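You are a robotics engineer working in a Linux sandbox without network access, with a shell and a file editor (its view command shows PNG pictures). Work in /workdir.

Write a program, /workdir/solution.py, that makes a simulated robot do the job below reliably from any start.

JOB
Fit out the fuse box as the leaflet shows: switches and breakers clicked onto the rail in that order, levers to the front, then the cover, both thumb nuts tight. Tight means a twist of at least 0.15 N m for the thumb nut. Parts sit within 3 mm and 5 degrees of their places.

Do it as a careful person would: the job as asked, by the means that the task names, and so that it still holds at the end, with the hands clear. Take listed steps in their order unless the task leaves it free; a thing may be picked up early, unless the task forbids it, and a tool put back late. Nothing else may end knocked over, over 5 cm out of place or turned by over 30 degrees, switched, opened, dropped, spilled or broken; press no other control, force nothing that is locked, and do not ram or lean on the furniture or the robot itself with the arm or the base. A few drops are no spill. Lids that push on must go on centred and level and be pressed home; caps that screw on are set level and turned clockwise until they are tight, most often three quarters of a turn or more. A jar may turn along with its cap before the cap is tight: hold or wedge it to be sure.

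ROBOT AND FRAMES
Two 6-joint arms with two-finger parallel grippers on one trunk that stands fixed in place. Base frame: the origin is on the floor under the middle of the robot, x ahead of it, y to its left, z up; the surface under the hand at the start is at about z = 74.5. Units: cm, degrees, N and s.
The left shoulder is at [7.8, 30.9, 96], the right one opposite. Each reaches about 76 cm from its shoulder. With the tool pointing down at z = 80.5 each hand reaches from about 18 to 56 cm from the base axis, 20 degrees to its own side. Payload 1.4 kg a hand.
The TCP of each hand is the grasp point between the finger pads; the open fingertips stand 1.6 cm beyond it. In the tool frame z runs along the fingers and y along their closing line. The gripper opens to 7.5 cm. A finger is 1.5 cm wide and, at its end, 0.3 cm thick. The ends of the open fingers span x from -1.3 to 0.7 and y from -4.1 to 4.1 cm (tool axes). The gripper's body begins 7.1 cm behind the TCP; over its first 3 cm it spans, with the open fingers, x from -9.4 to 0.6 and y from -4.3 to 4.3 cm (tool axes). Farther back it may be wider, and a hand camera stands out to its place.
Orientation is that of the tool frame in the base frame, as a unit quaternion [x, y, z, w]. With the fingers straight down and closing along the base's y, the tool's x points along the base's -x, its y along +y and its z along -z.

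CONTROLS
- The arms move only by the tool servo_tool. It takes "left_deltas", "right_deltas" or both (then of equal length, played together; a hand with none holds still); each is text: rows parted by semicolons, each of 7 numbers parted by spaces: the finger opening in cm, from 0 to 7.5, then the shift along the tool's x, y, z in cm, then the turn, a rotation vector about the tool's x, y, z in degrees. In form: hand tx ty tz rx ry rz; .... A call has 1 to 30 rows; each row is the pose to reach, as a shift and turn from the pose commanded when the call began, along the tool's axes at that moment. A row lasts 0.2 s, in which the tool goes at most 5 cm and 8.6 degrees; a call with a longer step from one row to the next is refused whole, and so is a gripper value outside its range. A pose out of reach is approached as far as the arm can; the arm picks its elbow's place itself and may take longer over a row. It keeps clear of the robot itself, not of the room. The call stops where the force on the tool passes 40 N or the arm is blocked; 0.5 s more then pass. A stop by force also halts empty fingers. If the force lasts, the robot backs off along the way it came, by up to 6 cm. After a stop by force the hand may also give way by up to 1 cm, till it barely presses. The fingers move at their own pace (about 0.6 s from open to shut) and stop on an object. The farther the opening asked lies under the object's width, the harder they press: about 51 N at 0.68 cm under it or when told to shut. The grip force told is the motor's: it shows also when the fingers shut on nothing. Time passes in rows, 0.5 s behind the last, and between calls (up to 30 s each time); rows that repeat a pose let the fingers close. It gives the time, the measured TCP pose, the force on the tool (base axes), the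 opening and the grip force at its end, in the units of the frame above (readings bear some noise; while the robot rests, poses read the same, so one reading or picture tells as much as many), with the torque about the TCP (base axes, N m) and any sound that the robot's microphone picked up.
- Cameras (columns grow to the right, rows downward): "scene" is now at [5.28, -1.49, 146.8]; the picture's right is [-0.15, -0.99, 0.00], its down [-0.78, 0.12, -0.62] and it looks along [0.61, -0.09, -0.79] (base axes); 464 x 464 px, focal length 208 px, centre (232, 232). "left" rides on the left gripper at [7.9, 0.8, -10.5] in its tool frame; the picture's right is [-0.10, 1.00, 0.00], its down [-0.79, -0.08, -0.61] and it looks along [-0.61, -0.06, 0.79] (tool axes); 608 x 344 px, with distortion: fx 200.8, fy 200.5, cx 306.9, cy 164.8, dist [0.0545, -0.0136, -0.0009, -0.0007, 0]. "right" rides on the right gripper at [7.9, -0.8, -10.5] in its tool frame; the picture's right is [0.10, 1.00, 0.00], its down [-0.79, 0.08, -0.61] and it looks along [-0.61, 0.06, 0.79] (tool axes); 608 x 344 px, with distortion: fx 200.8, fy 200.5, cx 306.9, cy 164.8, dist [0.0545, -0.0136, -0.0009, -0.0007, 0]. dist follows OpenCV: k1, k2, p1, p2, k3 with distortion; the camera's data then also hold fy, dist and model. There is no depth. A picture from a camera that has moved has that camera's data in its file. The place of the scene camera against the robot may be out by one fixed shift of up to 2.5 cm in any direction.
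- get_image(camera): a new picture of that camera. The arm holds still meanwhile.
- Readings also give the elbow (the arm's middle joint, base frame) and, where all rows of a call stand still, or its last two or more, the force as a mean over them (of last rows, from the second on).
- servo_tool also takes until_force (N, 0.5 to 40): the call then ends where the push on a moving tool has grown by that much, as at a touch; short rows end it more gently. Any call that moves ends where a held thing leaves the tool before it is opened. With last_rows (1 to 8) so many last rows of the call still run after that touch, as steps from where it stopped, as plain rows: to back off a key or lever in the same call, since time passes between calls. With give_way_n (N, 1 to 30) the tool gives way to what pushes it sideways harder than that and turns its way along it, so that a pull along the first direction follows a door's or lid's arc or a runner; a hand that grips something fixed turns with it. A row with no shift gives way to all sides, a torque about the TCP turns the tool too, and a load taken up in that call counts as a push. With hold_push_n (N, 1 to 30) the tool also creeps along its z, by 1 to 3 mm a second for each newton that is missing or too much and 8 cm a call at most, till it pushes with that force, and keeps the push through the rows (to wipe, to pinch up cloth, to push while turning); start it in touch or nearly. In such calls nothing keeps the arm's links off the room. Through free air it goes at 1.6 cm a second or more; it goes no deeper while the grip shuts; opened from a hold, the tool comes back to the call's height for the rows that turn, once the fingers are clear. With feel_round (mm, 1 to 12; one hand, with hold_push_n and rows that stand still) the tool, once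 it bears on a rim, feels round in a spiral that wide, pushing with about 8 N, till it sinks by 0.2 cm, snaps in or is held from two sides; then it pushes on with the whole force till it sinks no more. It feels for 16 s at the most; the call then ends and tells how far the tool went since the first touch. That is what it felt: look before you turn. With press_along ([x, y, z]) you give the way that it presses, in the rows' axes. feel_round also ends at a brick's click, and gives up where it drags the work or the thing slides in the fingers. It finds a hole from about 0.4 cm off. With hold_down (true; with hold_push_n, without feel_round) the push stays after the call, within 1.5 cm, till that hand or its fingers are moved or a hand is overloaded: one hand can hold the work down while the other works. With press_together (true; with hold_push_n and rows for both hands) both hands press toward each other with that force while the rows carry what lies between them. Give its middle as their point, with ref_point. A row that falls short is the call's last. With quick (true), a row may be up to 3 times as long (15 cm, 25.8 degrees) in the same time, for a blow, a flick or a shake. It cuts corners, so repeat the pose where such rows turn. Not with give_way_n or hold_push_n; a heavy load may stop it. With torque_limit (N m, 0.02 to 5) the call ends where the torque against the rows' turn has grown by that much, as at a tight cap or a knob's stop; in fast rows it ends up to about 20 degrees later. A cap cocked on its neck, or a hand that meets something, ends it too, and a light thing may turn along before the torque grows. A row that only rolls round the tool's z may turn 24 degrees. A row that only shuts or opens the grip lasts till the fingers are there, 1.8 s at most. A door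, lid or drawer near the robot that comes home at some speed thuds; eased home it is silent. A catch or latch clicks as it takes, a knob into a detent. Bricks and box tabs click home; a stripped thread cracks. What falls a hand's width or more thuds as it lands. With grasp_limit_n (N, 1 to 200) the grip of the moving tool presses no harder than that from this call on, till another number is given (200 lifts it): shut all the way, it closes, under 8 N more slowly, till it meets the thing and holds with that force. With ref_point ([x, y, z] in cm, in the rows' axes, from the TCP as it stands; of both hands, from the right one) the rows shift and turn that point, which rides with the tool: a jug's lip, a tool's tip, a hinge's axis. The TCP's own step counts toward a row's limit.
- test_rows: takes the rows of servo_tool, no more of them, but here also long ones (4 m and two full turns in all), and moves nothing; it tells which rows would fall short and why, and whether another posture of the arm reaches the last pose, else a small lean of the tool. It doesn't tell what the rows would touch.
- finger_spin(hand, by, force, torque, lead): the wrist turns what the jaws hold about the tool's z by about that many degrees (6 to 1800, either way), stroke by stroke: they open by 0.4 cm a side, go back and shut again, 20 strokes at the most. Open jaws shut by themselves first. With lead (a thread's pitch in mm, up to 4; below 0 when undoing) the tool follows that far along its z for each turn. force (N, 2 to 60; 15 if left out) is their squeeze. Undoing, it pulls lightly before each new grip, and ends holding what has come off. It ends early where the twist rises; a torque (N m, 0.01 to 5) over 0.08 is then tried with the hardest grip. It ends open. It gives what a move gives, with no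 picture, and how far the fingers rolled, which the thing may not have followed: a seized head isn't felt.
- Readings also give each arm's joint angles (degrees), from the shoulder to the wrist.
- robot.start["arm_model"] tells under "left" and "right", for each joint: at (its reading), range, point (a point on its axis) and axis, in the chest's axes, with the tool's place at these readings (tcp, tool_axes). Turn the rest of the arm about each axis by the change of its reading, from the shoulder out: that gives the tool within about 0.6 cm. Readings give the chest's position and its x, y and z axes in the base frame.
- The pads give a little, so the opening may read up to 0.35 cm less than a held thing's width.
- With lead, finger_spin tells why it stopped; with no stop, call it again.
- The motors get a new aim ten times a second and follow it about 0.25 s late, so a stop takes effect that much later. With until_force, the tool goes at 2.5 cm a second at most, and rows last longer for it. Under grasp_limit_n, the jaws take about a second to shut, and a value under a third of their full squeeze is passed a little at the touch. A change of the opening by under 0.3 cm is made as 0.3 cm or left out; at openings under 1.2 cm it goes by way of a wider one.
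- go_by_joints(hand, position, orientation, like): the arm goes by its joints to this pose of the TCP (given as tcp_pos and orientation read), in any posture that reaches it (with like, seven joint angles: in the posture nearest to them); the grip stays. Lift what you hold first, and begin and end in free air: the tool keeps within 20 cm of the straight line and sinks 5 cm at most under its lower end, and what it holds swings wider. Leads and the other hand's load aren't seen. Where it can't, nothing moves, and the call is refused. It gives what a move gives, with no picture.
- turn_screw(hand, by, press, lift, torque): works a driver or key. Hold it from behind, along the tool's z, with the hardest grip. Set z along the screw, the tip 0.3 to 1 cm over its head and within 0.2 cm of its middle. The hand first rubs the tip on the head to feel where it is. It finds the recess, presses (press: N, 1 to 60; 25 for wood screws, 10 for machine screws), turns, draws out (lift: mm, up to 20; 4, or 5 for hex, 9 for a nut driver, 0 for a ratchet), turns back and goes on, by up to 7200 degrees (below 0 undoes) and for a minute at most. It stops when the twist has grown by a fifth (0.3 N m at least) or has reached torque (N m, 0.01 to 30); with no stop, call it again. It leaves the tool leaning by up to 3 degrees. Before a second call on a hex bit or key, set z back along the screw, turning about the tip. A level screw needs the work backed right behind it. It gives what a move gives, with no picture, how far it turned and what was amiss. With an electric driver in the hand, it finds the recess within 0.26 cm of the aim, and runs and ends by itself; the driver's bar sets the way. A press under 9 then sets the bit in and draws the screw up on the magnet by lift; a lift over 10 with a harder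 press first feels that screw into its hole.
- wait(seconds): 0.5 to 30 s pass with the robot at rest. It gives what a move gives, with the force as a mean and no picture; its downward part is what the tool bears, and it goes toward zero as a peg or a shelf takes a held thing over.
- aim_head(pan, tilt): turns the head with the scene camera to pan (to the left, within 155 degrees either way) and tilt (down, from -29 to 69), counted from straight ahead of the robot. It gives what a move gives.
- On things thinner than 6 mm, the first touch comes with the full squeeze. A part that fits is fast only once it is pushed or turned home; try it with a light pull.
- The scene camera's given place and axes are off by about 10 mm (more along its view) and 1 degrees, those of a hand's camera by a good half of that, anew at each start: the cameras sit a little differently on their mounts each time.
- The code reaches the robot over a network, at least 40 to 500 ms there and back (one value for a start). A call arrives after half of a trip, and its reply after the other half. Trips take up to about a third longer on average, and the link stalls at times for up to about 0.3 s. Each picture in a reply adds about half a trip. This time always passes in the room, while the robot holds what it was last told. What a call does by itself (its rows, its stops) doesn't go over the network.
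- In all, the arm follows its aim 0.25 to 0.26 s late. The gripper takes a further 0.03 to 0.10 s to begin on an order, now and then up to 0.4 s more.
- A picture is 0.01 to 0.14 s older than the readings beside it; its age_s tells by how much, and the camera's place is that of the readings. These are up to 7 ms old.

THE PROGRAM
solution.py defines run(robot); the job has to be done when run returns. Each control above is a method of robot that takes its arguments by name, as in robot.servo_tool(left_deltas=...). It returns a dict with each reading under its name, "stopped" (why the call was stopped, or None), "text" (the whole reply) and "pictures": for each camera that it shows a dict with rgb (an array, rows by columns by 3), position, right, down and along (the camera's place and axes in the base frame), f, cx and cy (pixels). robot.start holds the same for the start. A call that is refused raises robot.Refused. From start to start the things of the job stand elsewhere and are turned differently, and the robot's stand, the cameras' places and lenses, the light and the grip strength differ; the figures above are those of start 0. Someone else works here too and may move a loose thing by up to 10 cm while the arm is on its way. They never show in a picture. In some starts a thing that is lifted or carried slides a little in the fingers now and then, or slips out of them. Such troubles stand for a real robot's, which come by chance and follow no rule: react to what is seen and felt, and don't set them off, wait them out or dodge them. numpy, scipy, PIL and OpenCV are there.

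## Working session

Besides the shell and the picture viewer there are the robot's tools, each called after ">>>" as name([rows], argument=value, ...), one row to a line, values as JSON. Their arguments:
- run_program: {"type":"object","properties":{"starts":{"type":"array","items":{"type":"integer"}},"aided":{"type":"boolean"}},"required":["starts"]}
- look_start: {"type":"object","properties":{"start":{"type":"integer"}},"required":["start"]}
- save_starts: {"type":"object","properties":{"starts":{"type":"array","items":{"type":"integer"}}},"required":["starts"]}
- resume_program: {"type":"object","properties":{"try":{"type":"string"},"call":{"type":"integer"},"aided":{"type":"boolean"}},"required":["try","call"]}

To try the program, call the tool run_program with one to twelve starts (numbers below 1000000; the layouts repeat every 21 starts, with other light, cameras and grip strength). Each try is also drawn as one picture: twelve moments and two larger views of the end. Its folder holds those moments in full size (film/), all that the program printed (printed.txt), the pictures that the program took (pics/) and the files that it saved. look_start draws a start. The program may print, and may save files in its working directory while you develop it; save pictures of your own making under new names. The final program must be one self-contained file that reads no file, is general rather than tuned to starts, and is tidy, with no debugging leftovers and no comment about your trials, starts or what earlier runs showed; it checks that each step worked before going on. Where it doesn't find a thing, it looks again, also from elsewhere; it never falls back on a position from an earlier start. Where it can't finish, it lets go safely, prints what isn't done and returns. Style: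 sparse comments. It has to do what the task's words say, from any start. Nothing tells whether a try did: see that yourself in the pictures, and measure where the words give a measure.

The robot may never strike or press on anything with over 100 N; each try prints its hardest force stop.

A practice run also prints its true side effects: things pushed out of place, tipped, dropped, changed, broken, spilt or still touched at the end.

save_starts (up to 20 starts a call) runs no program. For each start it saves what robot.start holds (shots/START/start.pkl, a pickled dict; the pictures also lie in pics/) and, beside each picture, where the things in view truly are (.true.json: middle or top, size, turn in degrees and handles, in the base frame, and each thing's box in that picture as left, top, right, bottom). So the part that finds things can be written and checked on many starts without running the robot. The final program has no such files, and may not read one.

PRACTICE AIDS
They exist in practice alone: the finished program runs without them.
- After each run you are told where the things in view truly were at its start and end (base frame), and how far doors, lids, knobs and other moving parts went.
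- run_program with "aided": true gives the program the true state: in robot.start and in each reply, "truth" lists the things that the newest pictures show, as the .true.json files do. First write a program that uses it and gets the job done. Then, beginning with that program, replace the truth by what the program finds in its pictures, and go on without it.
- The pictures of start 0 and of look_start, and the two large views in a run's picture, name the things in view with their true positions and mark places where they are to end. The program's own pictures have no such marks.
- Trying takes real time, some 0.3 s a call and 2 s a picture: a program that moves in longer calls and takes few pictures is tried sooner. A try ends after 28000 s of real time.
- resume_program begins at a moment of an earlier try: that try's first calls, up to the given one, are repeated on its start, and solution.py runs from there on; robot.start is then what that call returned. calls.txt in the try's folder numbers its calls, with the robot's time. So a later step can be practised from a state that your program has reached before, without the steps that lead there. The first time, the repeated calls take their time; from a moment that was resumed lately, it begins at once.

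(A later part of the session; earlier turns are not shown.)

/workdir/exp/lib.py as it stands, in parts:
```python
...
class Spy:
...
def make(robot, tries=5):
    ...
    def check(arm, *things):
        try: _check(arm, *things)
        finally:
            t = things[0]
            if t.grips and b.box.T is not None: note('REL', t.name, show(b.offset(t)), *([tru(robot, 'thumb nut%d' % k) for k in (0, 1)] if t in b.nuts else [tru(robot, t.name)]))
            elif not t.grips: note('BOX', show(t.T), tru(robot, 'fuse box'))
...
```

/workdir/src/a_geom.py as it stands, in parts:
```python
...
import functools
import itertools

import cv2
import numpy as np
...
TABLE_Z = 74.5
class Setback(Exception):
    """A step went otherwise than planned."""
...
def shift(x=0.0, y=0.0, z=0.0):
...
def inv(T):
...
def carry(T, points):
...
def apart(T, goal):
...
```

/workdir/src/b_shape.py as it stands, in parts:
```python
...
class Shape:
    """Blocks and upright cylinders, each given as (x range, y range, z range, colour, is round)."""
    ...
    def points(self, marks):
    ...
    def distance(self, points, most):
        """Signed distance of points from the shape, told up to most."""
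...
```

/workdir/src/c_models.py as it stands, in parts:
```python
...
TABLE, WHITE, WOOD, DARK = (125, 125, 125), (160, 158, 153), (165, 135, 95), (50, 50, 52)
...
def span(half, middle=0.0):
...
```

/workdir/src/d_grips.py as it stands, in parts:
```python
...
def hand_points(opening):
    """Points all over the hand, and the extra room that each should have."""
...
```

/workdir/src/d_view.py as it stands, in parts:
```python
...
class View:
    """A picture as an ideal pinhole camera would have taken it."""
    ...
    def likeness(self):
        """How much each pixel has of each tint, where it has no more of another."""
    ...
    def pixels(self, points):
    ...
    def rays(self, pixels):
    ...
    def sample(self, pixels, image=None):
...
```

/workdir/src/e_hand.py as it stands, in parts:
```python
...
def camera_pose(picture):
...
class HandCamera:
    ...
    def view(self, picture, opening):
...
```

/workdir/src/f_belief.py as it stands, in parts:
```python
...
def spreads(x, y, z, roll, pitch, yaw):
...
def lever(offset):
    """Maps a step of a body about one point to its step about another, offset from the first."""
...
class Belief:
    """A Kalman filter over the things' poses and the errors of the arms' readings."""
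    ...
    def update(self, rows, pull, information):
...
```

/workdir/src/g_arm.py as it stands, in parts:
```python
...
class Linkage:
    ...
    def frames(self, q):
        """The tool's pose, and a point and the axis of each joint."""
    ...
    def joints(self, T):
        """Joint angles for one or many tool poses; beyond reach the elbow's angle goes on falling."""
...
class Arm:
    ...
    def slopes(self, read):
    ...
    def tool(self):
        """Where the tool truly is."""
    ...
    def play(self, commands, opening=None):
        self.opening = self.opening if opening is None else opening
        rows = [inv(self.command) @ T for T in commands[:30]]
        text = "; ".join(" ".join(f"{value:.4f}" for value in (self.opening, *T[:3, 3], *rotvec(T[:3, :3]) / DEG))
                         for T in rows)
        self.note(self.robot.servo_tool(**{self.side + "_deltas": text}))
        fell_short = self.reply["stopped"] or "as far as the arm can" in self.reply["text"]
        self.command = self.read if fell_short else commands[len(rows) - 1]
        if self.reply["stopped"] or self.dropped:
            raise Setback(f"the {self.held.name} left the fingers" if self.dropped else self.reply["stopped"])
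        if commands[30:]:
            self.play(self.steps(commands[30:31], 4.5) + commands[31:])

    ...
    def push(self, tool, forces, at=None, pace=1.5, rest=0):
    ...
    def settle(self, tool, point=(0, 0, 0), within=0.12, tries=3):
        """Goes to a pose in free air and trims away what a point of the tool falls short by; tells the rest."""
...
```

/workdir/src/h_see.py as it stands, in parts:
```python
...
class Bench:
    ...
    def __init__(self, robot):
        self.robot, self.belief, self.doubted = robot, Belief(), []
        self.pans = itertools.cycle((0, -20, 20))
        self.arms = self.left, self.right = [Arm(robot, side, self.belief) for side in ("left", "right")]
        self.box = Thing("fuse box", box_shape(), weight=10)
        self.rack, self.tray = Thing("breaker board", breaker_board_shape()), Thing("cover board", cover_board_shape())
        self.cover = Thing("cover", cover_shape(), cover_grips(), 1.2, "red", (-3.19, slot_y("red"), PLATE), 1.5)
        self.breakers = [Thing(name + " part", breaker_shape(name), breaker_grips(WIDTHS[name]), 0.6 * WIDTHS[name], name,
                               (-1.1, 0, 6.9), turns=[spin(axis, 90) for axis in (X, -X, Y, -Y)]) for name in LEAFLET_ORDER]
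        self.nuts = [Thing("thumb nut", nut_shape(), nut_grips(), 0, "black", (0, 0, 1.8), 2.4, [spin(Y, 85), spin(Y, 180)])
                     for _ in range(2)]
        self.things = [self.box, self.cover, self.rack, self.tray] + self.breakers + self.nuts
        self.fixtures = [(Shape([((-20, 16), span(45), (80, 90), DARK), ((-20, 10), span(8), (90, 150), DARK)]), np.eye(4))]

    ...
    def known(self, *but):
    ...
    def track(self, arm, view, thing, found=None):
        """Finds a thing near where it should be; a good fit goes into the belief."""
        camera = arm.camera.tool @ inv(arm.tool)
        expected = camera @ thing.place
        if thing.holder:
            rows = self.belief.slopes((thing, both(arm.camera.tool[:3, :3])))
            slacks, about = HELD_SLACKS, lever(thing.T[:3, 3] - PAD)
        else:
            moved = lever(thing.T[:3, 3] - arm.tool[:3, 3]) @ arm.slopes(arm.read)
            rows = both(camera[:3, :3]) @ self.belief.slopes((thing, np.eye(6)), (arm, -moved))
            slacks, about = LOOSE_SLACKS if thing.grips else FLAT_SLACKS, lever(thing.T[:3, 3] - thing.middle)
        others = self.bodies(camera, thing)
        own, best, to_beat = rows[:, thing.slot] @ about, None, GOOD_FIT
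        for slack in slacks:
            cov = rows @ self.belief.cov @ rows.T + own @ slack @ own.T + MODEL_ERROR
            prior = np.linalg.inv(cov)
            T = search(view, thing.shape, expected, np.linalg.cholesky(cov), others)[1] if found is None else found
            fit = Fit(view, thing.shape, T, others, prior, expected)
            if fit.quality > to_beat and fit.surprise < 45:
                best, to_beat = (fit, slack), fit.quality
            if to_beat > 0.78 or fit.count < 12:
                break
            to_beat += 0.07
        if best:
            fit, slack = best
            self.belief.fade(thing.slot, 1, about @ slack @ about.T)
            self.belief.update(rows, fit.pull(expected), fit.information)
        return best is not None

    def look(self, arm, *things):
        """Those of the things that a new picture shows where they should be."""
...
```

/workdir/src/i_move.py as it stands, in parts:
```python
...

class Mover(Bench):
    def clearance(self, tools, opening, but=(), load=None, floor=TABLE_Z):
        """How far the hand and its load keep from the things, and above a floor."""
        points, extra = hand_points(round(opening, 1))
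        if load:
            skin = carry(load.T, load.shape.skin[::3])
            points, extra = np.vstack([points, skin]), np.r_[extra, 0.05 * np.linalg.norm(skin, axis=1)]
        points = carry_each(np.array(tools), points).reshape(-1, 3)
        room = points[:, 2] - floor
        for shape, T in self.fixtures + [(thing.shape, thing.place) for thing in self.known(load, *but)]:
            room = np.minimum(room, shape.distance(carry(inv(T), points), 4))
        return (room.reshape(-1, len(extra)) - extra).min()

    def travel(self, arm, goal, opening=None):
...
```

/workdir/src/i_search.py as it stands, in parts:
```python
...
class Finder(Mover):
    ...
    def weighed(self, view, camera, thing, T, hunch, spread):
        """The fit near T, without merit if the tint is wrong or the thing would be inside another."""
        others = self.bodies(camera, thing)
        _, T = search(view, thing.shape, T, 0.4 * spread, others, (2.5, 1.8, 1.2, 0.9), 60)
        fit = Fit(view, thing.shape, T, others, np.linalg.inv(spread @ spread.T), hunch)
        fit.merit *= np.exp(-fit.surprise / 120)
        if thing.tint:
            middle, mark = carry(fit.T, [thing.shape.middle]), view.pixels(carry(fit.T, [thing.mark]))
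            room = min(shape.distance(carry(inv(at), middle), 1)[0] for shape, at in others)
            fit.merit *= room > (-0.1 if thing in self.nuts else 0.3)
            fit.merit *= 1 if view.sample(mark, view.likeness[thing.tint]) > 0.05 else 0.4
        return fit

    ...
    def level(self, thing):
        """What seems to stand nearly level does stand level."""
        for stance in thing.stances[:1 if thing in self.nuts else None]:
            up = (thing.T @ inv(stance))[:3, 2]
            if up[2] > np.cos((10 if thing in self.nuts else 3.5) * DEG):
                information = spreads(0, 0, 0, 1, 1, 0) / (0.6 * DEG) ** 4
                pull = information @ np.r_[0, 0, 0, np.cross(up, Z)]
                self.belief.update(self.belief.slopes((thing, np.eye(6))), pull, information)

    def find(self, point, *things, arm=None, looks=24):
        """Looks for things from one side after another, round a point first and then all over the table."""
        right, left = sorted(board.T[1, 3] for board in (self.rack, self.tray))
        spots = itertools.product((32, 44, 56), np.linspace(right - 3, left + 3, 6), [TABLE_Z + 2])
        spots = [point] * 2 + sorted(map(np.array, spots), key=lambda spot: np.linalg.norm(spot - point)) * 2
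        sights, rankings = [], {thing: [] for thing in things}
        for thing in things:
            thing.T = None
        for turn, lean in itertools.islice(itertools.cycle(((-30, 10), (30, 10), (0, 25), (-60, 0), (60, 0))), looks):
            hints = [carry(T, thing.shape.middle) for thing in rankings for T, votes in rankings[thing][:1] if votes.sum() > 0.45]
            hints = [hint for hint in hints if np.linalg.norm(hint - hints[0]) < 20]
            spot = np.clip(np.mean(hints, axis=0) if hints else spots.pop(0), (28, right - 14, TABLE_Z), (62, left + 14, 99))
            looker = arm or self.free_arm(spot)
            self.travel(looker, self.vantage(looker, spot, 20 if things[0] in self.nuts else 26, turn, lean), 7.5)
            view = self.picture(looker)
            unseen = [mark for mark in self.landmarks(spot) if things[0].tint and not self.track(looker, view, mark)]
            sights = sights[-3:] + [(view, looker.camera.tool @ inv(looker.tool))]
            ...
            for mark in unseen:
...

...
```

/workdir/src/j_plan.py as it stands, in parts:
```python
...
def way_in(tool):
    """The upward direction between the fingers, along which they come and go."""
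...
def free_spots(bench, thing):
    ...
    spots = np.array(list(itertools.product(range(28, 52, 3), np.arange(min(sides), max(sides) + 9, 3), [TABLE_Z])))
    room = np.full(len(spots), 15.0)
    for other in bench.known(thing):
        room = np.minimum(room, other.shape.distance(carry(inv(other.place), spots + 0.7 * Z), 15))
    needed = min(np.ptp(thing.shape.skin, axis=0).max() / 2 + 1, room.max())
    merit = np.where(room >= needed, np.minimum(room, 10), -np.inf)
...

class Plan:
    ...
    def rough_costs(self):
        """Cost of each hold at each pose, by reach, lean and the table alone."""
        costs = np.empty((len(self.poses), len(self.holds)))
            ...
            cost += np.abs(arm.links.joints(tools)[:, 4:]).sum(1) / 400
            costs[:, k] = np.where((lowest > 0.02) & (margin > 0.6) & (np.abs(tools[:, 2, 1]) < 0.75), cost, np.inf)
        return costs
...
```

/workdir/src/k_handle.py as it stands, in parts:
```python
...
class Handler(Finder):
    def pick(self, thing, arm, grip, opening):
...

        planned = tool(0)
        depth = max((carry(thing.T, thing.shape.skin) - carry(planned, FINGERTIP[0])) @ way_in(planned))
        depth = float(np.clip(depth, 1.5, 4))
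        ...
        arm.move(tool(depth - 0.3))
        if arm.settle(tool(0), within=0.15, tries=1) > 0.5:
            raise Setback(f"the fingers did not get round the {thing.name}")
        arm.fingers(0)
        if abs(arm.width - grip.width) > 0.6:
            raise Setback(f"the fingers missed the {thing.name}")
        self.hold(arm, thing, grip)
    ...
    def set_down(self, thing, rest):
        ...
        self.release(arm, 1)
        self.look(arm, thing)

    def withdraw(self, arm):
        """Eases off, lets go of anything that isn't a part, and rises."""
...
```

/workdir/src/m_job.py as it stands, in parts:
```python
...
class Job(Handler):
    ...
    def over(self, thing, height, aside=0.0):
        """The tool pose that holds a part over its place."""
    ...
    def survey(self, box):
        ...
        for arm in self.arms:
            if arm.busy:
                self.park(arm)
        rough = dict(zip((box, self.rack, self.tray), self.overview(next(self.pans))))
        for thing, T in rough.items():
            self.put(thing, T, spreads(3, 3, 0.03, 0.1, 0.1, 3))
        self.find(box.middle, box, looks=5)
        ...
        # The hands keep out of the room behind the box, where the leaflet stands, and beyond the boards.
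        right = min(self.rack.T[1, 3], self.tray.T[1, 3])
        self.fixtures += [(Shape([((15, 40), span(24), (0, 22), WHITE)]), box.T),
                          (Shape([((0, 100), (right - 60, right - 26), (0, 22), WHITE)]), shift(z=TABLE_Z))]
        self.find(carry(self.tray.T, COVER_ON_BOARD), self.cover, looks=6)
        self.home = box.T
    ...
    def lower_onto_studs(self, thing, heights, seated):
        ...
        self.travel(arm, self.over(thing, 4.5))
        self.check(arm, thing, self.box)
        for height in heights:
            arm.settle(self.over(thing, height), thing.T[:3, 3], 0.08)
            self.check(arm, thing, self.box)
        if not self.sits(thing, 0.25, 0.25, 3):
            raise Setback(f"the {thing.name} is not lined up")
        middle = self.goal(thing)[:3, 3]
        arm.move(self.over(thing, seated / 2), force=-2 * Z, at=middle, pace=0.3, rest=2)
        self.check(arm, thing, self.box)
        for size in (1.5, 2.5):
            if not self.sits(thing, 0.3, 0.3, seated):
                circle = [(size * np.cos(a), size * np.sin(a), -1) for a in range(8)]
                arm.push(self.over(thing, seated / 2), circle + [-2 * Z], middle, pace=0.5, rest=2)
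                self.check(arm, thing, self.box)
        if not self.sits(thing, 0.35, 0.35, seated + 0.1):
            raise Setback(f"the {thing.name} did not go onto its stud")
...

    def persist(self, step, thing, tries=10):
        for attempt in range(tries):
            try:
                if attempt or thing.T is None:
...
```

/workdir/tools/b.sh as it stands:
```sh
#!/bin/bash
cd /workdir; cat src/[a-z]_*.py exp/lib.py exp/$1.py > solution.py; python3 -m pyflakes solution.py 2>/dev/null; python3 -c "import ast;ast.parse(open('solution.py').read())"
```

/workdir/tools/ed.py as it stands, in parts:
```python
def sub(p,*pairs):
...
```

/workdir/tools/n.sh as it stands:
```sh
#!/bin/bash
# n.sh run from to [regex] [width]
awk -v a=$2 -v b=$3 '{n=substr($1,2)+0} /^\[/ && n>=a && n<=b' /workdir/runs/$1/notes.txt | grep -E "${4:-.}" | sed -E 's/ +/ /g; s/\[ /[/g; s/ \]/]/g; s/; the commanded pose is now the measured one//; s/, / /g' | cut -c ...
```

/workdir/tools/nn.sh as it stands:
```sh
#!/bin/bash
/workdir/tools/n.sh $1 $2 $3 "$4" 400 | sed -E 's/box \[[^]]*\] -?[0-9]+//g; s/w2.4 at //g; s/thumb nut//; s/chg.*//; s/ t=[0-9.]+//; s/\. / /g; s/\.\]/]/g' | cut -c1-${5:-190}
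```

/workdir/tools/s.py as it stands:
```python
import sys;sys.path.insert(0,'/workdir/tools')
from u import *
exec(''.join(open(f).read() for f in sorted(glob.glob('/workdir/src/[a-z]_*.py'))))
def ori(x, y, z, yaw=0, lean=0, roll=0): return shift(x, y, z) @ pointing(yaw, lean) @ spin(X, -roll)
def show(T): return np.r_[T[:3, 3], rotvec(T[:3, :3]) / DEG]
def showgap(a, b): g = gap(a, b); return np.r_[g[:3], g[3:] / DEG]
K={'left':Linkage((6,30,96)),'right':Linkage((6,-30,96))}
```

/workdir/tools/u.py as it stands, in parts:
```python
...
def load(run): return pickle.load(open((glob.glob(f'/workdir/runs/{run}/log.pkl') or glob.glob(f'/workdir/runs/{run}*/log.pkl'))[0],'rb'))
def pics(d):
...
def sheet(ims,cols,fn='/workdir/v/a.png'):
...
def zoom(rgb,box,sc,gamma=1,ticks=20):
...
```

View /workdir/v/a.png

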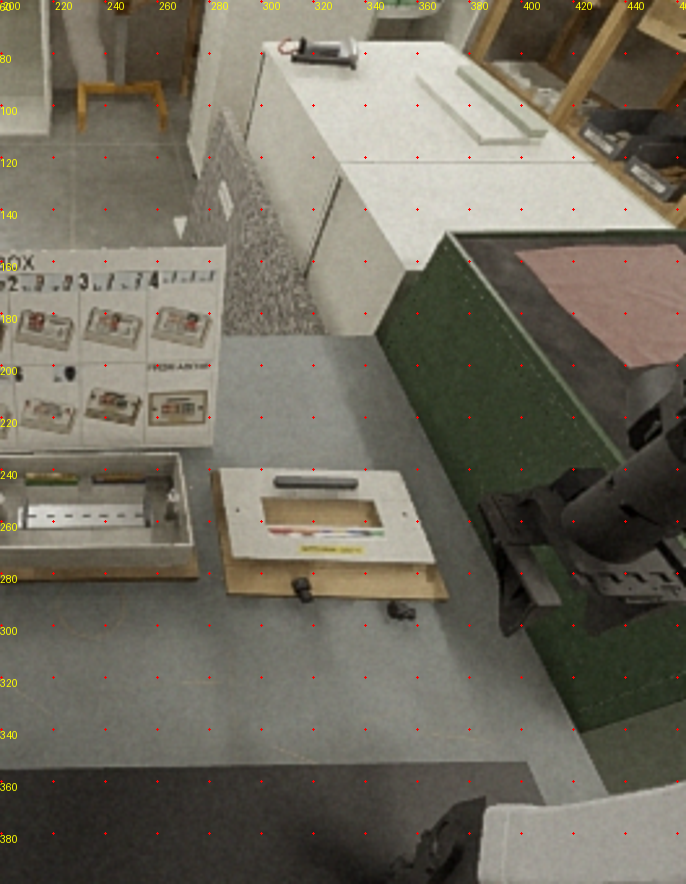

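View /workdir/runs/016_start1/film.png

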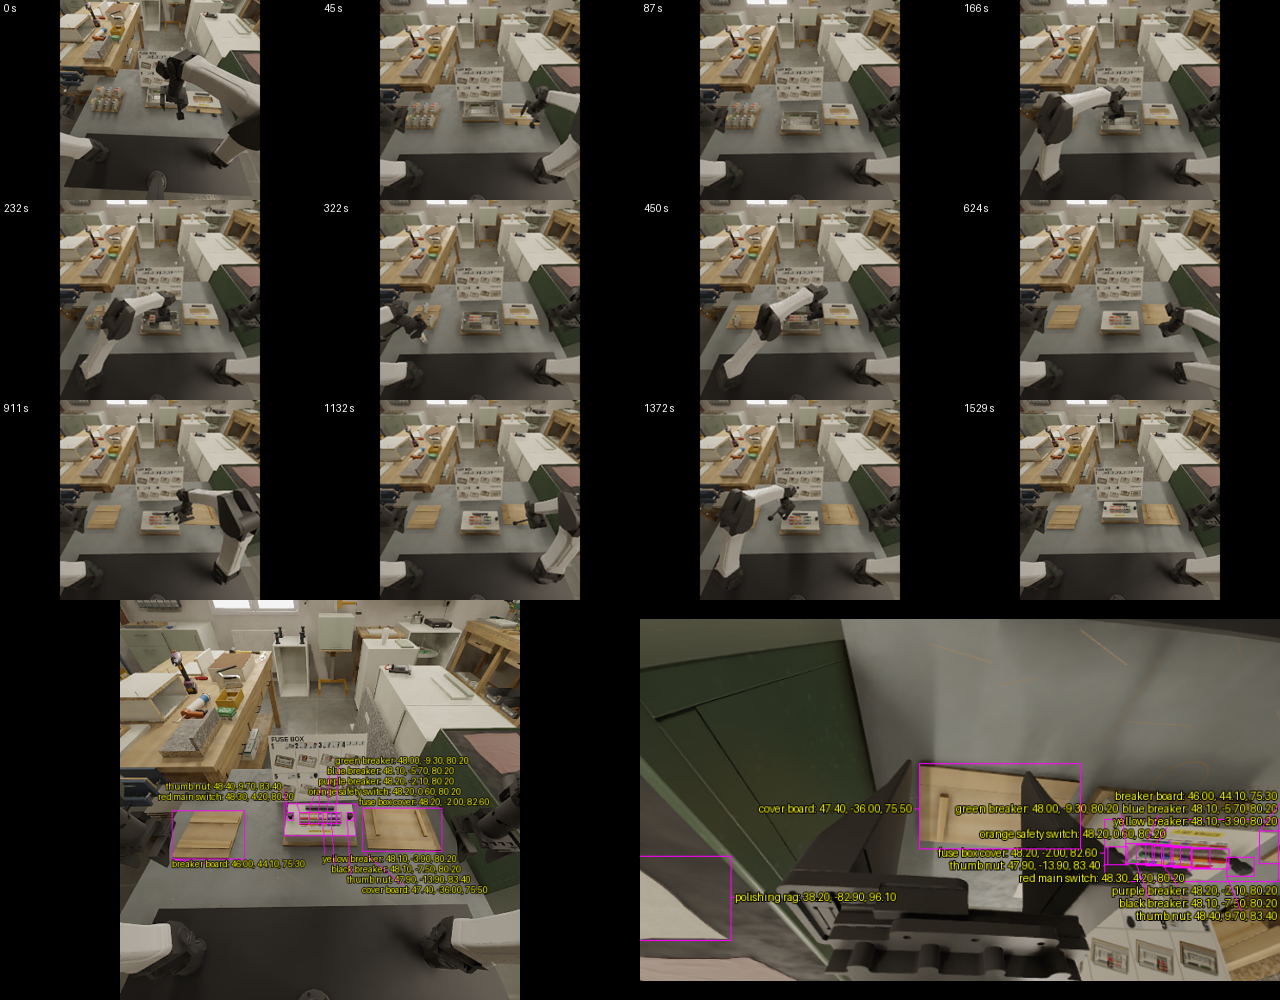

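```bash
cd /workdir; python3 - <<'E'
exec(open('tools/s.py').read())
d=load('016_start1')
p=[p for p in pics(d) if p['cam']=='scene'][0]['p']
C=camera_pose(p);v=View(p)
def at(px,z):
    r=C[:3,:3]@v.rays(px); return C[:3,3]+r*(z-C[2,3])/r[2]
print('base',at((343.5,188.5),74.5),at((422,338),74.5),at((400,298),74.5))
print('top',at((371,149.5),96),at((437,234),96))
print('tray corner',at((371.5,287),75.4),at((287.5,286),75.4))
for i in (433,435,436,445,447,448,449):
    e=d['log'][i];T=e['read'];k=K['right']
    _,pts,ax=k.frames(k.joints(T))
    hp=carry(T,hand_points(3.)[0]); hp=hp[hp[:,2]<97]
    print(i+1,T[:3,3],'x',T[:3,0],'z',T[:3,2],'wrist',pts[3],pts[4],'miny',hp[hp[:,1].argmin()])
E
```

```text
base [ 89.03 -56.    74.5 ] [ 20.51 -58.2   74.5 ] [ 33.02 -57.45  74.5 ]
top [ 88.77 -58.75  96.  ] [ 44.06 -60.46  96.  ]
tray corner [ 36.59 -48.7   75.4 ] [ 36.98 -19.55  75.4 ]
434 [ 35.57 -45.03  83.66] x [0.15 0.97 0.21] z [ 0.11  0.19 -0.98] wrist [ 33.33 -52.68 106.36] [ 33.1  -52.48  98.97] miny [ 37.03 -57.59  95.7 ]
436 [ 35.83 -44.47  82.31] x [0.14 0.97 0.21] z [ 0.1   0.2  -0.97] wrist [ 33.91 -52.31 104.97] [ 33.61 -52.07  97.58] miny [ 37.61 -57.08  94.24]
437 [ 35.79 -44.7   83.01] x [0.14 0.97 0.2 ] z [ 0.11  0.19 -0.98] wrist [ 33.6  -52.31 105.73] [ 33.39 -52.13  98.34] miny [ 37.38 -57.2   95.09]
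446 [ 35.42 -45.62  84.69] x [0.15 0.97 0.21] z [ 0.1   0.2  -0.97] wrist [ 33.47 -53.49 107.35] [ 33.15 -53.21  99.96] miny [ 37.1  -58.25  96.62]
448 [ 36.18 -46.01  84.28] x [0.15 0.97 0.19] z [ 0.12  0.17 -0.98] wrist [ 33.52 -53.13 107.13] [ 33.45 -53.07  99.73] miny [ 37.42 -58.26  96.65]
449 [ 36.22 -46.09  84.27] x [0.15 0.97 0.19] z [ 0.13  0.17 -0.98] wrist [ 33.45 -53.18 107.11] [ 33.4  -53.14  99.71] miny [ 37.39 -58.33  96.66]
450 [ 35.55 -45.81  87.99] x [0.15 0.97 0.19] z [ 0.12  0.18 -0.98] wrist [ 33.09 -53.14 110.79] [ 32.94 -53.01 103.39] miny [ 37.35 -57.46  96.33]
```

```bash
cd /workdir; tools/nn.sh 016_start8 300 900 "STEP|PLAN|SETBACK|REL thumb" 230 | head -70
```

```text
[308] STEP fit_nut 
[308] PLAN  r [28 -39 77] z[-0.1 -0.6 -0.8] m8.3 c16.7 > r [28 24 77] z[0.1 0.8 -0.6] m5.4 c1.1 > l [28 24 77] z[0 -0 -1] m8.3 c0.1 > l [39 10 85] z[-0 -0 -1] m4.7 c0.0 149 3.2s
[311] REL  [-11.56 -51.24 -6.01 -56.82 73.28 59.93] TRUE [-2.5 -28.85 1.5] yaw 224.0 tilt 106  TRUE [-10.85 -37.6 1.2] yaw 255.0 tilt 90 
[313] REL  [-11.62 -51.21 -6 -57.03 74 59.67] TRUE [-2.5 -28.85 1.5] yaw 224.0 tilt 106  TRUE [-10.85 -37.6 1.2] yaw 255.0 tilt 90 
[316] SETBACK the fingers did not get round the 
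[324] PLAN  r [28 -29 76] z[0.1 0.4 -0.9] m4.4 c2.6 > r [27 24 76] z[0.2 0.4 -0.9] m1.7 c2.4 > l [27 24 76] z[0.2 0.4 -0.9] m5.0 c2.4 > l [39 11 84] z[-0.2 -0.8 -0.5] m5.4 c1.7 27 2.1s
[327] REL  [-10.11 -36.71 -6.31 78.19 60.09 -80.01] TRUE [-10.35 -25.98 1.2] yaw 256.0 tilt 90  TRUE [-10.85 -37.6 1.2] yaw 255.0 tilt 90 
[329] REL  [-10.09 -36.7 -6.28 78.74 61.44 -79.67] TRUE [-10.35 -25.98 1.2] yaw 256.0 tilt 90  TRUE [-10.85 -37.6 1.2] yaw 255.0 tilt 90 
[335] REL  [-10.19 -36.58 -4.03 79.17 62.01 -79.54] TRUE [-10.45 -25.99 3.4] yaw 256.0 tilt 90  TRUE [-10.85 -37.6 1.2] yaw 255.0 tilt 90 
[335] PLAN  r [27 24 77] z[0.2 0.4 -0.9] m1.5 c1.0 > l [27 24 76] z[0.2 0.4 -0.9] m5.0 c2.4 > l [39 11 84] z[-0.2 -0.8 -0.5] m5.4 c1.7 38 2.3s
[345] PLAN  l [27 23 77] z[0.2 0.4 -0.9] m5.0 c1.1 > l [40 11 84] z[-0.2 -0.8 -0.5] m5.4 c1.7 8 1.7s
[350] REL  [-11.16 15.04 -6.04 87.57 51.17 -91.99] TRUE [-11.75 25.7 1.2] yaw 241.0 tilt 90  TRUE [-10.85 -37.6 1.2] yaw 255.0 tilt 90 
[352] REL  [-11.13 14.97 -6.08 88.37 51.46 -91.62] TRUE [-11.75 25.7 1.2] yaw 241.0 tilt 90  TRUE [-10.85 -37.6 1.2] yaw 255.0 tilt 90 
[357] REL  [-11.46 15.32 -3.79 89.42 52.66 -90.86] TRUE [-12.16 25.99 3.6] yaw 241.0 tilt 90  TRUE [-10.85 -37.6 1.2] yaw 255.0 tilt 90 
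[357] PLAN  l [40 11 85] z[-0.2 -0.8 -0.5] m5.1 c1.1 2 1.6s
[361] REL  [-0.07 -0.18 4.53 0.52 1.11 -0.14] TRUE [-0.11 11.9 13.4] yaw -70.0 tilt 1  TRUE [-10.85 -37.6 1.2] yaw 255.0 tilt 90 
[364] REL  [-0.31 -0.05 2.51 -0.31 0.84 -0.25] TRUE [-0.01 11.9 10.7] yaw -71.0 tilt 1  TRUE [-10.85 -37.6 1.2] yaw 255.0 tilt 90 
[369] SETBACK the  is not where it should be
[369] REL  [-0.15 0.1 1.68 -0.02 0.08 0.46] TRUE [0.1 11.7 9.9] yaw -70.0 tilt 0  TRUE [-10.85 -37.6 1.2] yaw 255.0 tilt 90 
[371] PLAN  l [39 10 84] z[-0 -0.9 -0.5] m4.6 c1.2 4 1.5s
[375] REL  [0.38 -0.19 4.42 0.11 0.6 -0.51] TRUE [-0.2 11.4 13.2] yaw -56.0 tilt 1  TRUE [-10.85 -37.6 1.2] yaw 255.0 tilt 90 
[380] REL  [-0.3 -0.07 2.55 -0.02 1.63 -0.08] TRUE [-0.01 11.8 10.7] yaw -55.0 tilt 1  TRUE [-10.85 -37.6 1.2] yaw 255.0 tilt 90 
[385] REL  [-0.4 0.01 2.28 -0.1 -0.52 0.13] TRUE [0.1 11.7 9.9] yaw -55.0 tilt 2  TRUE [-10.85 -37.6 1.2] yaw 255.0 tilt 90 
[385] SETBACK the  is not lined up
[387] PLAN  l [40 11 85] z[-0.2 -0.9 -0.5] m4.9 c1.1 2 1.5s
[391] REL  [0.07 0.02 4.6 0.46 0.37 -0.22] TRUE [-0.01 11.8 13.5] yaw -70.0 tilt 0  TRUE [-10.85 -37.6 1.2] yaw 255.0 tilt 90 
[394] REL  [0.02 -0.02 1.94 0.19 0.5 -0.21] TRUE [-0.01 11.8 10.7] yaw -70.0 tilt 0  TRUE [-10.85 -37.6 1.2] yaw 255.0 tilt 90 
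[397] REL  [-0.29 -0.03 2.29 -0.94 2.81 0.66] TRUE [-0 11.7 10.3] yaw -70.0 tilt 0  TRUE [-10.85 -37.6 1.2] yaw 255.0 tilt 90 
[397] SETBACK the  is not lined up
[399] PLAN  l [40 11 85] z[-0.3 -0.8 -0.5] m5.0 c1.1 2 1.5s
[403] REL  [0.03 -0.03 4.76 0.29 0.15 -0.01] TRUE [-0.01 11.8 13.7] yaw -71.0 tilt 0  TRUE [-10.85 -37.6 1.2] yaw 255.0 tilt 90 
[406] REL  [-0.07 0 2.07 0.12 -0.01 0.01] TRUE [-0.01 11.8 10.7] yaw -71.0 tilt 0  TRUE [-10.85 -37.6 1.2] yaw 255.0 tilt 90 
[408] SETBACK the  is not where it should be
[408] REL  [-0.07 0.03 1.5 0.22 0.14 0.16] TRUE [-0.01 11.8 10.1] yaw -71.0 tilt 0  TRUE [-10.85 -37.6 1.2] yaw 255.0 tilt 90 
[410] PLAN  l [40 11 85] z[-0.3 -0.8 -0.5] m5.0 c1.1 2 1.5s
[414] REL  [0.07 -0.03 4.62 0.42 0.11 -0.06] TRUE [-0 11.7 13.5] yaw -71.0 tilt 0  TRUE [-10.85 -37.6 1.2] yaw 255.0 tilt 90 
[417] REL  [0.05 -0.08 1.84 0.28 0.08 -0.1] TRUE [-0.1 11.7 10.7] yaw -71.0 tilt 0  TRUE [-10.85 -37.6 1.2] yaw 255.0 tilt 90 
[422] REL  [-0.25 0.02 2.3 -0.12 0.28 -0.22] TRUE [0.1 11.7 10.4] yaw -72.0 tilt 0  TRUE [-10.85 -37.6 1.2] yaw 255.0 tilt 90 
[422] SETBACK the  is not lined up
[432] STEP return_box fuse box
```

```bash
cd /workdir; tools/n.sh 016_start8 357 423 "fit thumb|NOFIT thumb" 200; python3 tools/o.py 016_start8 4 3 394:250,100,370,200 397:250,100,370,200 408:250,100,370,200 394:250,100,370,200r 397:250,100,370,200r 408:250,100,370,200r
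```

```text
[357] fit thumb nut q0.93/39/x0 at [28.09 25.46 78.09 89.75 52.03 -91.82] chg [-0.04 0.02 0.13 -0.09 -1.3 -0.16] 0.1s
[361] fit thumb nut q0.92/40/x0 at [39.08 9.92 86.47 0.95 0.87 -106.16] chg [-0.04 -0. 0.04 0.04 -0.84 0.07] 0.1s
[364] fit thumb nut q0.61/40/x6 q0.69/37/x1 q0.71/37/x0 at [39.34 10.16 84.42 0.06 0.99 -106.35] chg [0.47 0.02 -0.55 -0.21 -0.34 -0.28] 0.2s
[369] NOFIT thumb nut q0.51/42/x5 q0.62/43/x1 q0.59/40/x0 at [39.39 9.89 83.55 -0.35 0.19 -105.79] chg [0. 0. 0. 0. 0. 0.] 0.2s
[371] fit thumb nut q0.90/38/x6 at [39.12 9.52 87.03 -1.04 -0.39 -106.01] chg [-0.34 -0.01 0.36 0.14 0.76 0.1] 0.1s
[375] fit thumb nut q0.92/40/x0 at [39.24 9.56 86.33 0.5 0.42 -91.37] chg [-0.1 -0.01 0.14 0.05 -0.43 0.03] 0.1s
[380] fit thumb nut q0.63/41/x7 q0.74/39/x1 q0.61/44/x0 at [39.32 10.23 84.4 0.96 1.37 -91.05] chg [0.5 0.02 -0.58 -0.18 -1.17 -0.15] 0.2s
[385] fit thumb nut q0.55/43/x3 q0.71/40/x0 q0.63/42/x0 at [39.32 10.2 84.14 -0.94 -0.11 -91.12] chg [0.37 0.02 -0.44 -0.13 0.04 -0.32] 0.2s
[387] fit thumb nut q0.43/25/x5 q0.92/40/x5 at [39.21 9.63 86.6 -1.48 -1.37 -91.2] chg [-0.89 -0.04 1.04 -0.1 0.96 0.63] 0.2s
[391] fit thumb nut q0.92/40/x0 at [39.28 9.77 86.51 0.22 0.07 -106.33] chg [-0.03 -0.01 0.03 0. -0.22 0.13] 0.1s
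[394] fit thumb nut q0.84/38/x0 at [39.31 9.83 83.82 0.18 0.3 -106.32] chg [0.08 -0. -0.09 -0.04 -0.12 -0.1] 0.1s
[397] fit thumb nut q0.62/42/x7 q0.81/43/x2 at [39.37 10.13 84.18 1.48 2.88 -105.38] chg [0.54 0.03 -0.64 0.13 -2.34 -1.61] 0.1s
[399] fit thumb nut q0.77/37/x14 q0.93/40/x2 at [39.08 9.75 87.33 -0.14 0.05 -105.02] chg [-0.59 -0.03 0.69 1.02 2.65 1.11] 0.1s
[403] fit thumb nut q0.93/40/x0 at [39.29 9.87 86.64 0.01 0.04 -106.12] chg [-0.02 -0. 0.03 0.07 -0.1 0.1] 0.1s
[406] fit thumb nut q0.73/40/x0 q0.82/37/x0 at [39.33 9.9 83.96 -0.38 0.01 -106.01] chg [0.17 0. -0.19 -0.15 0.24 -0.31] 0.1s
[408] NOFIT thumb nut q0.38/42/x10 q0.55/43/x4 q0.49/43/x0 at [39.33 9.85 83.4 -0.15 -0.01 -106.04] chg [0. 0. 0. 0. 0. 0.] 0.2s
[410] fit thumb nut q0.90/40/x0 at [39.04 9.81 87.24 -0.07 -0.1 -106.02] chg [-0.13 -0. 0.13 0.11 -0.02 0.33] 0.1s
[414] fit thumb nut q0.93/39/x0 at [39.26 9.77 86.53 -0.01 -0.18 -106.23] chg [-0.03 -0. 0.04 0.04 -0.15 0.07] 0.1s
[417] fit thumb nut q0.75/40/x0 q0.70/36/x0 at [39.26 9.85 83.72 -0.14 -0.07 -106.25] chg [0.05 0. -0.04 -0. 0.03 0.01] 0.1s
[422] fit thumb nut q0.61/41/x6 q0.70/37/x1 q0.70/36/x0 at [39.46 10.11 84.19 -0.2 0.39 -106.22] chg [0.49 0.03 -0.57 -0.27 -0.18 -0.42] 0.2s
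```

View /workdir/v/a.png

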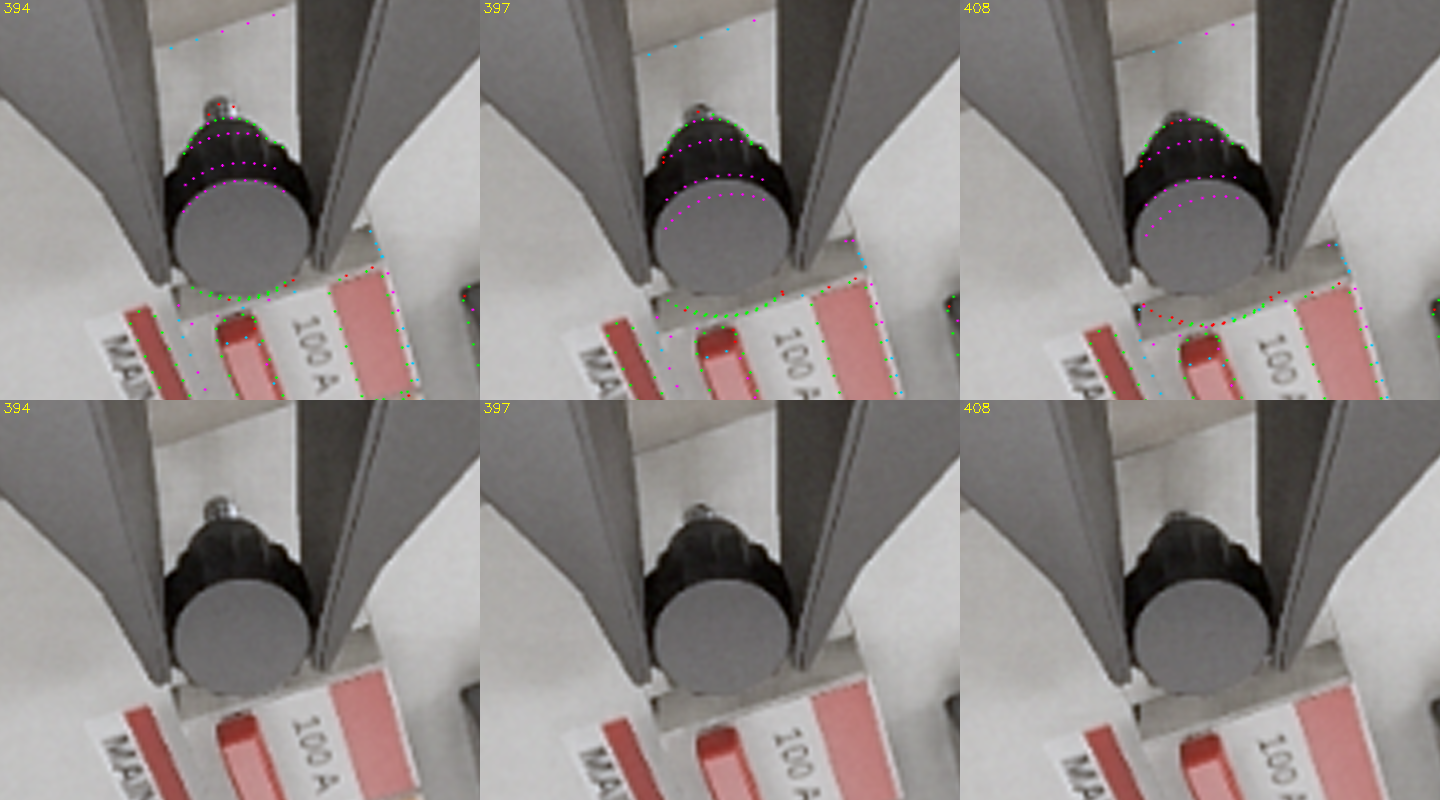

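```bash
cd /workdir; python3 - <<'E'
exec(open('tools/ed.py').read())
sub('src/a_geom.py',("import itertools\n","import itertools\nimport re\n"))
sub('src/g_arm.py',("""        if commands[30:]:
""","""        if any(int(force) > 12 for force in re.findall(r"leant on .*?(\\d+) N", self.reply["text"])):
            raise Setback("the arm touched something")
        if commands[30:]:
"""))
sub('src/h_see.py',("self.robot, self.belief, self.doubted = robot, Belief(), []","self.robot, self.belief, self.doubted, self.mishaps = robot, Belief(), [], []"),
("            to_beat += 0.07\n","            to_beat += 0.2 if best and thing.holder and thing in self.nuts else 0.07\n"))
sub('src/i_search.py',("""            middle, mark = carry(fit.T, [thing.shape.middle]), view.pixels(carry(fit.T, [thing.mark]))
            room = min(shape.distance(carry(inv(at), middle), 1)[0] for shape, at in others)
            fit.merit *= room > (-0.1 if thing in self.nuts else 0.3)
            fit.merit *= 1 if view.sample(mark, view.likeness[thing.tint]) > 0.05 else 0.4
""","""            points = carry(fit.T, [thing.mark] + [thing.shape.middle] * (thing in self.breakers))
            fit.merit *= min(shape.distance(carry(inv(at), points), 1).min() for shape, at in others) > 0.15
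            fit.merit *= 1 if view.sample(view.pixels(points[:1]), view.likeness[thing.tint]) > 0.05 else 0.4
"""),
('''        """What seems to stand nearly level does stand level."""
''','''        """What seems to stand nearly level does stand level, and what nearly touches the table does touch it."""
'''),
("""                self.belief.update(self.belief.slopes((thing, np.eye(6))), pull, information)
""","""                self.belief.update(self.belief.slopes((thing, np.eye(6))), pull, information)
        foot = min(carry(thing.T, thing.shape.skin), key=lambda point: point[2])
        if abs(foot[2] - TABLE_Z) < 0.6 and self.room(foot[None], 1, thing) > 0.3:
            information = spreads(0, 0, 1 / 0.08, 0, 0, 0)
            rows = self.belief.slopes((thing, lever(foot - thing.T[:3, 3])))
            self.belief.update(rows, information[2] * (TABLE_Z - foot[2]), information)
"""))
sub('src/i_move.py',("""class Mover(Bench):
""","""class Mover(Bench):
    def room(self, points, most, *but):
        bodies = self.fixtures + [(thing.shape, thing.place) for thing in self.known(*but)]
        return np.min([shape.distance(carry(inv(T), points), most) for shape, T in bodies], axis=0)

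"""),("""        room = points[:, 2] - floor
        for shape, T in self.fixtures + [(thing.shape, thing.place) for thing in self.known(load, *but)]:
            room = np.minimum(room, shape.distance(carry(inv(T), points), 4))
""","""        room = np.minimum(points[:, 2] - floor, self.room(points, 4, load, *but))
"""))
sub('src/j_plan.py',("""    room = np.full(len(spots), 15.0)
    for other in bench.known(thing):
        room = np.minimum(room, other.shape.distance(carry(inv(other.place), spots + 0.7 * Z), 15))
""","""    room = bench.room(spots + 0.7 * Z, 15, thing)
"""),
('''"""Cost of each hold at each pose, by reach, lean and the table alone."""''','''"""Cost of each hold at each pose, by reach, lean, the table and what has just gone wrong."""'''),
("""            costs[:, k] = np.where((lowest""","""            for T in self.bench.mishaps:
                cost += 2 * np.maximum(1 - np.linalg.norm((tools - T) * (1.2, 1.2, 1.2, 0.06), axis=(1, 2)), 0)
            costs[:, k] = np.where((lowest"""))
sub('src/k_handle.py',("""        planned = tool(0)
""","""        def short():
            return (arm.tool - tool(0))[:3, 3] @ way_in(planned) > 0.45 or apart(arm.tool, tool(0))[0] > 1

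        planned = tool(0)
"""),("""        if arm.settle(tool(0), within=0.15, tries=1) > 0.5:
""","""        arm.settle(tool(0), within=0.15, tries=1)
        if short():
            arm.push(tool(0), np.outer((2, -2, 0), planned[:3, 1]), pace=0.5, rest=1)
        if short():
"""),("""        self.look(arm, thing)

    def withdraw""","""        if self.look(arm, thing):
            self.level(thing)

    def withdraw"""))
sub('src/m_job.py',("""        right = min(self.rack.T[1, 3], self.tray.T[1, 3])
        self.fixtures += [(Shape([((15, 40), span(24), (0, 22), WHITE)]), box.T),
                          (Shape([((0, 100), (right - 60, right - 26), (0, 22), WHITE)]), shift(z=TABLE_Z))]
""","""        right, left = sorted(board.T[1, 3] for board in (self.rack, self.tray))
        sides = [((0, 100), (right - 60, right - 20), (0, 25), WHITE), ((0, 100), (left + 27, left + 60), (0, 18), WHITE)]
        self.fixtures += [(Shape([((15, 40), span(24), (0, 22), WHITE)]), box.T), (Shape(sides), shift(z=TABLE_Z))]
"""),
("""        self.check(arm, thing, self.box)
        for height in heights:
            arm.settle(self.over(thing, height), thing.T[:3, 3], 0.08)
            self.check(arm, thing, self.box)
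""","""        self.check(arm, thing, self.box)
        # Lower down, a nut's glossy top can't be told from the switches behind it.
        watched = [self.box] if thing in self.nuts else [thing, self.box]
        for height in heights:
            arm.settle(self.over(thing, height), thing.T[:3, 3], 0.08)
            self.check(arm, *watched)
"""),("""pace=0.3, rest=2)
        self.check(arm, thing, self.box)
""","""pace=0.3, rest=2)
        self.check(arm, *watched)
"""),("""middle, pace=0.5, rest=2)
                self.check(arm, thing, self.box)
""","""middle, pace=0.5, rest=2)
                self.check(arm, *watched)
"""),
("""            if arm.busy:
                with contextlib.suppress(Setback):
                    self.withdraw(arm)
        if self.home""","""            if arm.busy:
                self.mishaps.append(arm.tool)
                with contextlib.suppress(Setback):
                    self.withdraw(arm)
        if self.home"""),
("""    def persist(self, step, thing, tries=10):
""","""    def persist(self, step, thing, tries=10):
        self.mishaps = []
"""))
sub('exp/lib.py',("            t = things[0]\n","            t = arm.held or things[0]\n"))
E
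python3 - <<'E'
exec(open('/workdir/tools/s.py').read())
d=pickle.load(open('/workdir/shots/0/start.pkl','rb'))
import json
for s in range(21):
    for cam in ('scene','left','right'):
        t=json.load(open(f'/workdir/shots/{s}/pics/000_{cam}.true.json'))
        for k in t.get('things',t):
            if not any(w in k['name'] for w in ('breaker','switch','nut','cover','fuse')) and s<8: print(s,cam,k['name'],k['centre'])
p=[p for p in pics(load('012_start0')) if p['cam']=='scene'][0]['p']
sheet([zoom(np.asarray(p['rgb']),(0,100,464,380),2.6)],1)
E
```

```text
0 scene vice handle [59.3, 64.0, 77.7]
0 left vice handle [59.3, 64.0, 77.7]
0 right vice handle [59.3, 64.0, 77.7]
3 scene polishing rag [43.2, -82.9, 96.1]
3 left polishing rag [43.2, -82.9, 96.1]
3 right polishing rag [43.2, -82.9, 96.1]
4 scene vice handle [54.3, 74.0, 77.7]
4 left vice handle [54.3, 74.0, 77.7]
4 right vice handle [54.3, 74.0, 77.7]
```

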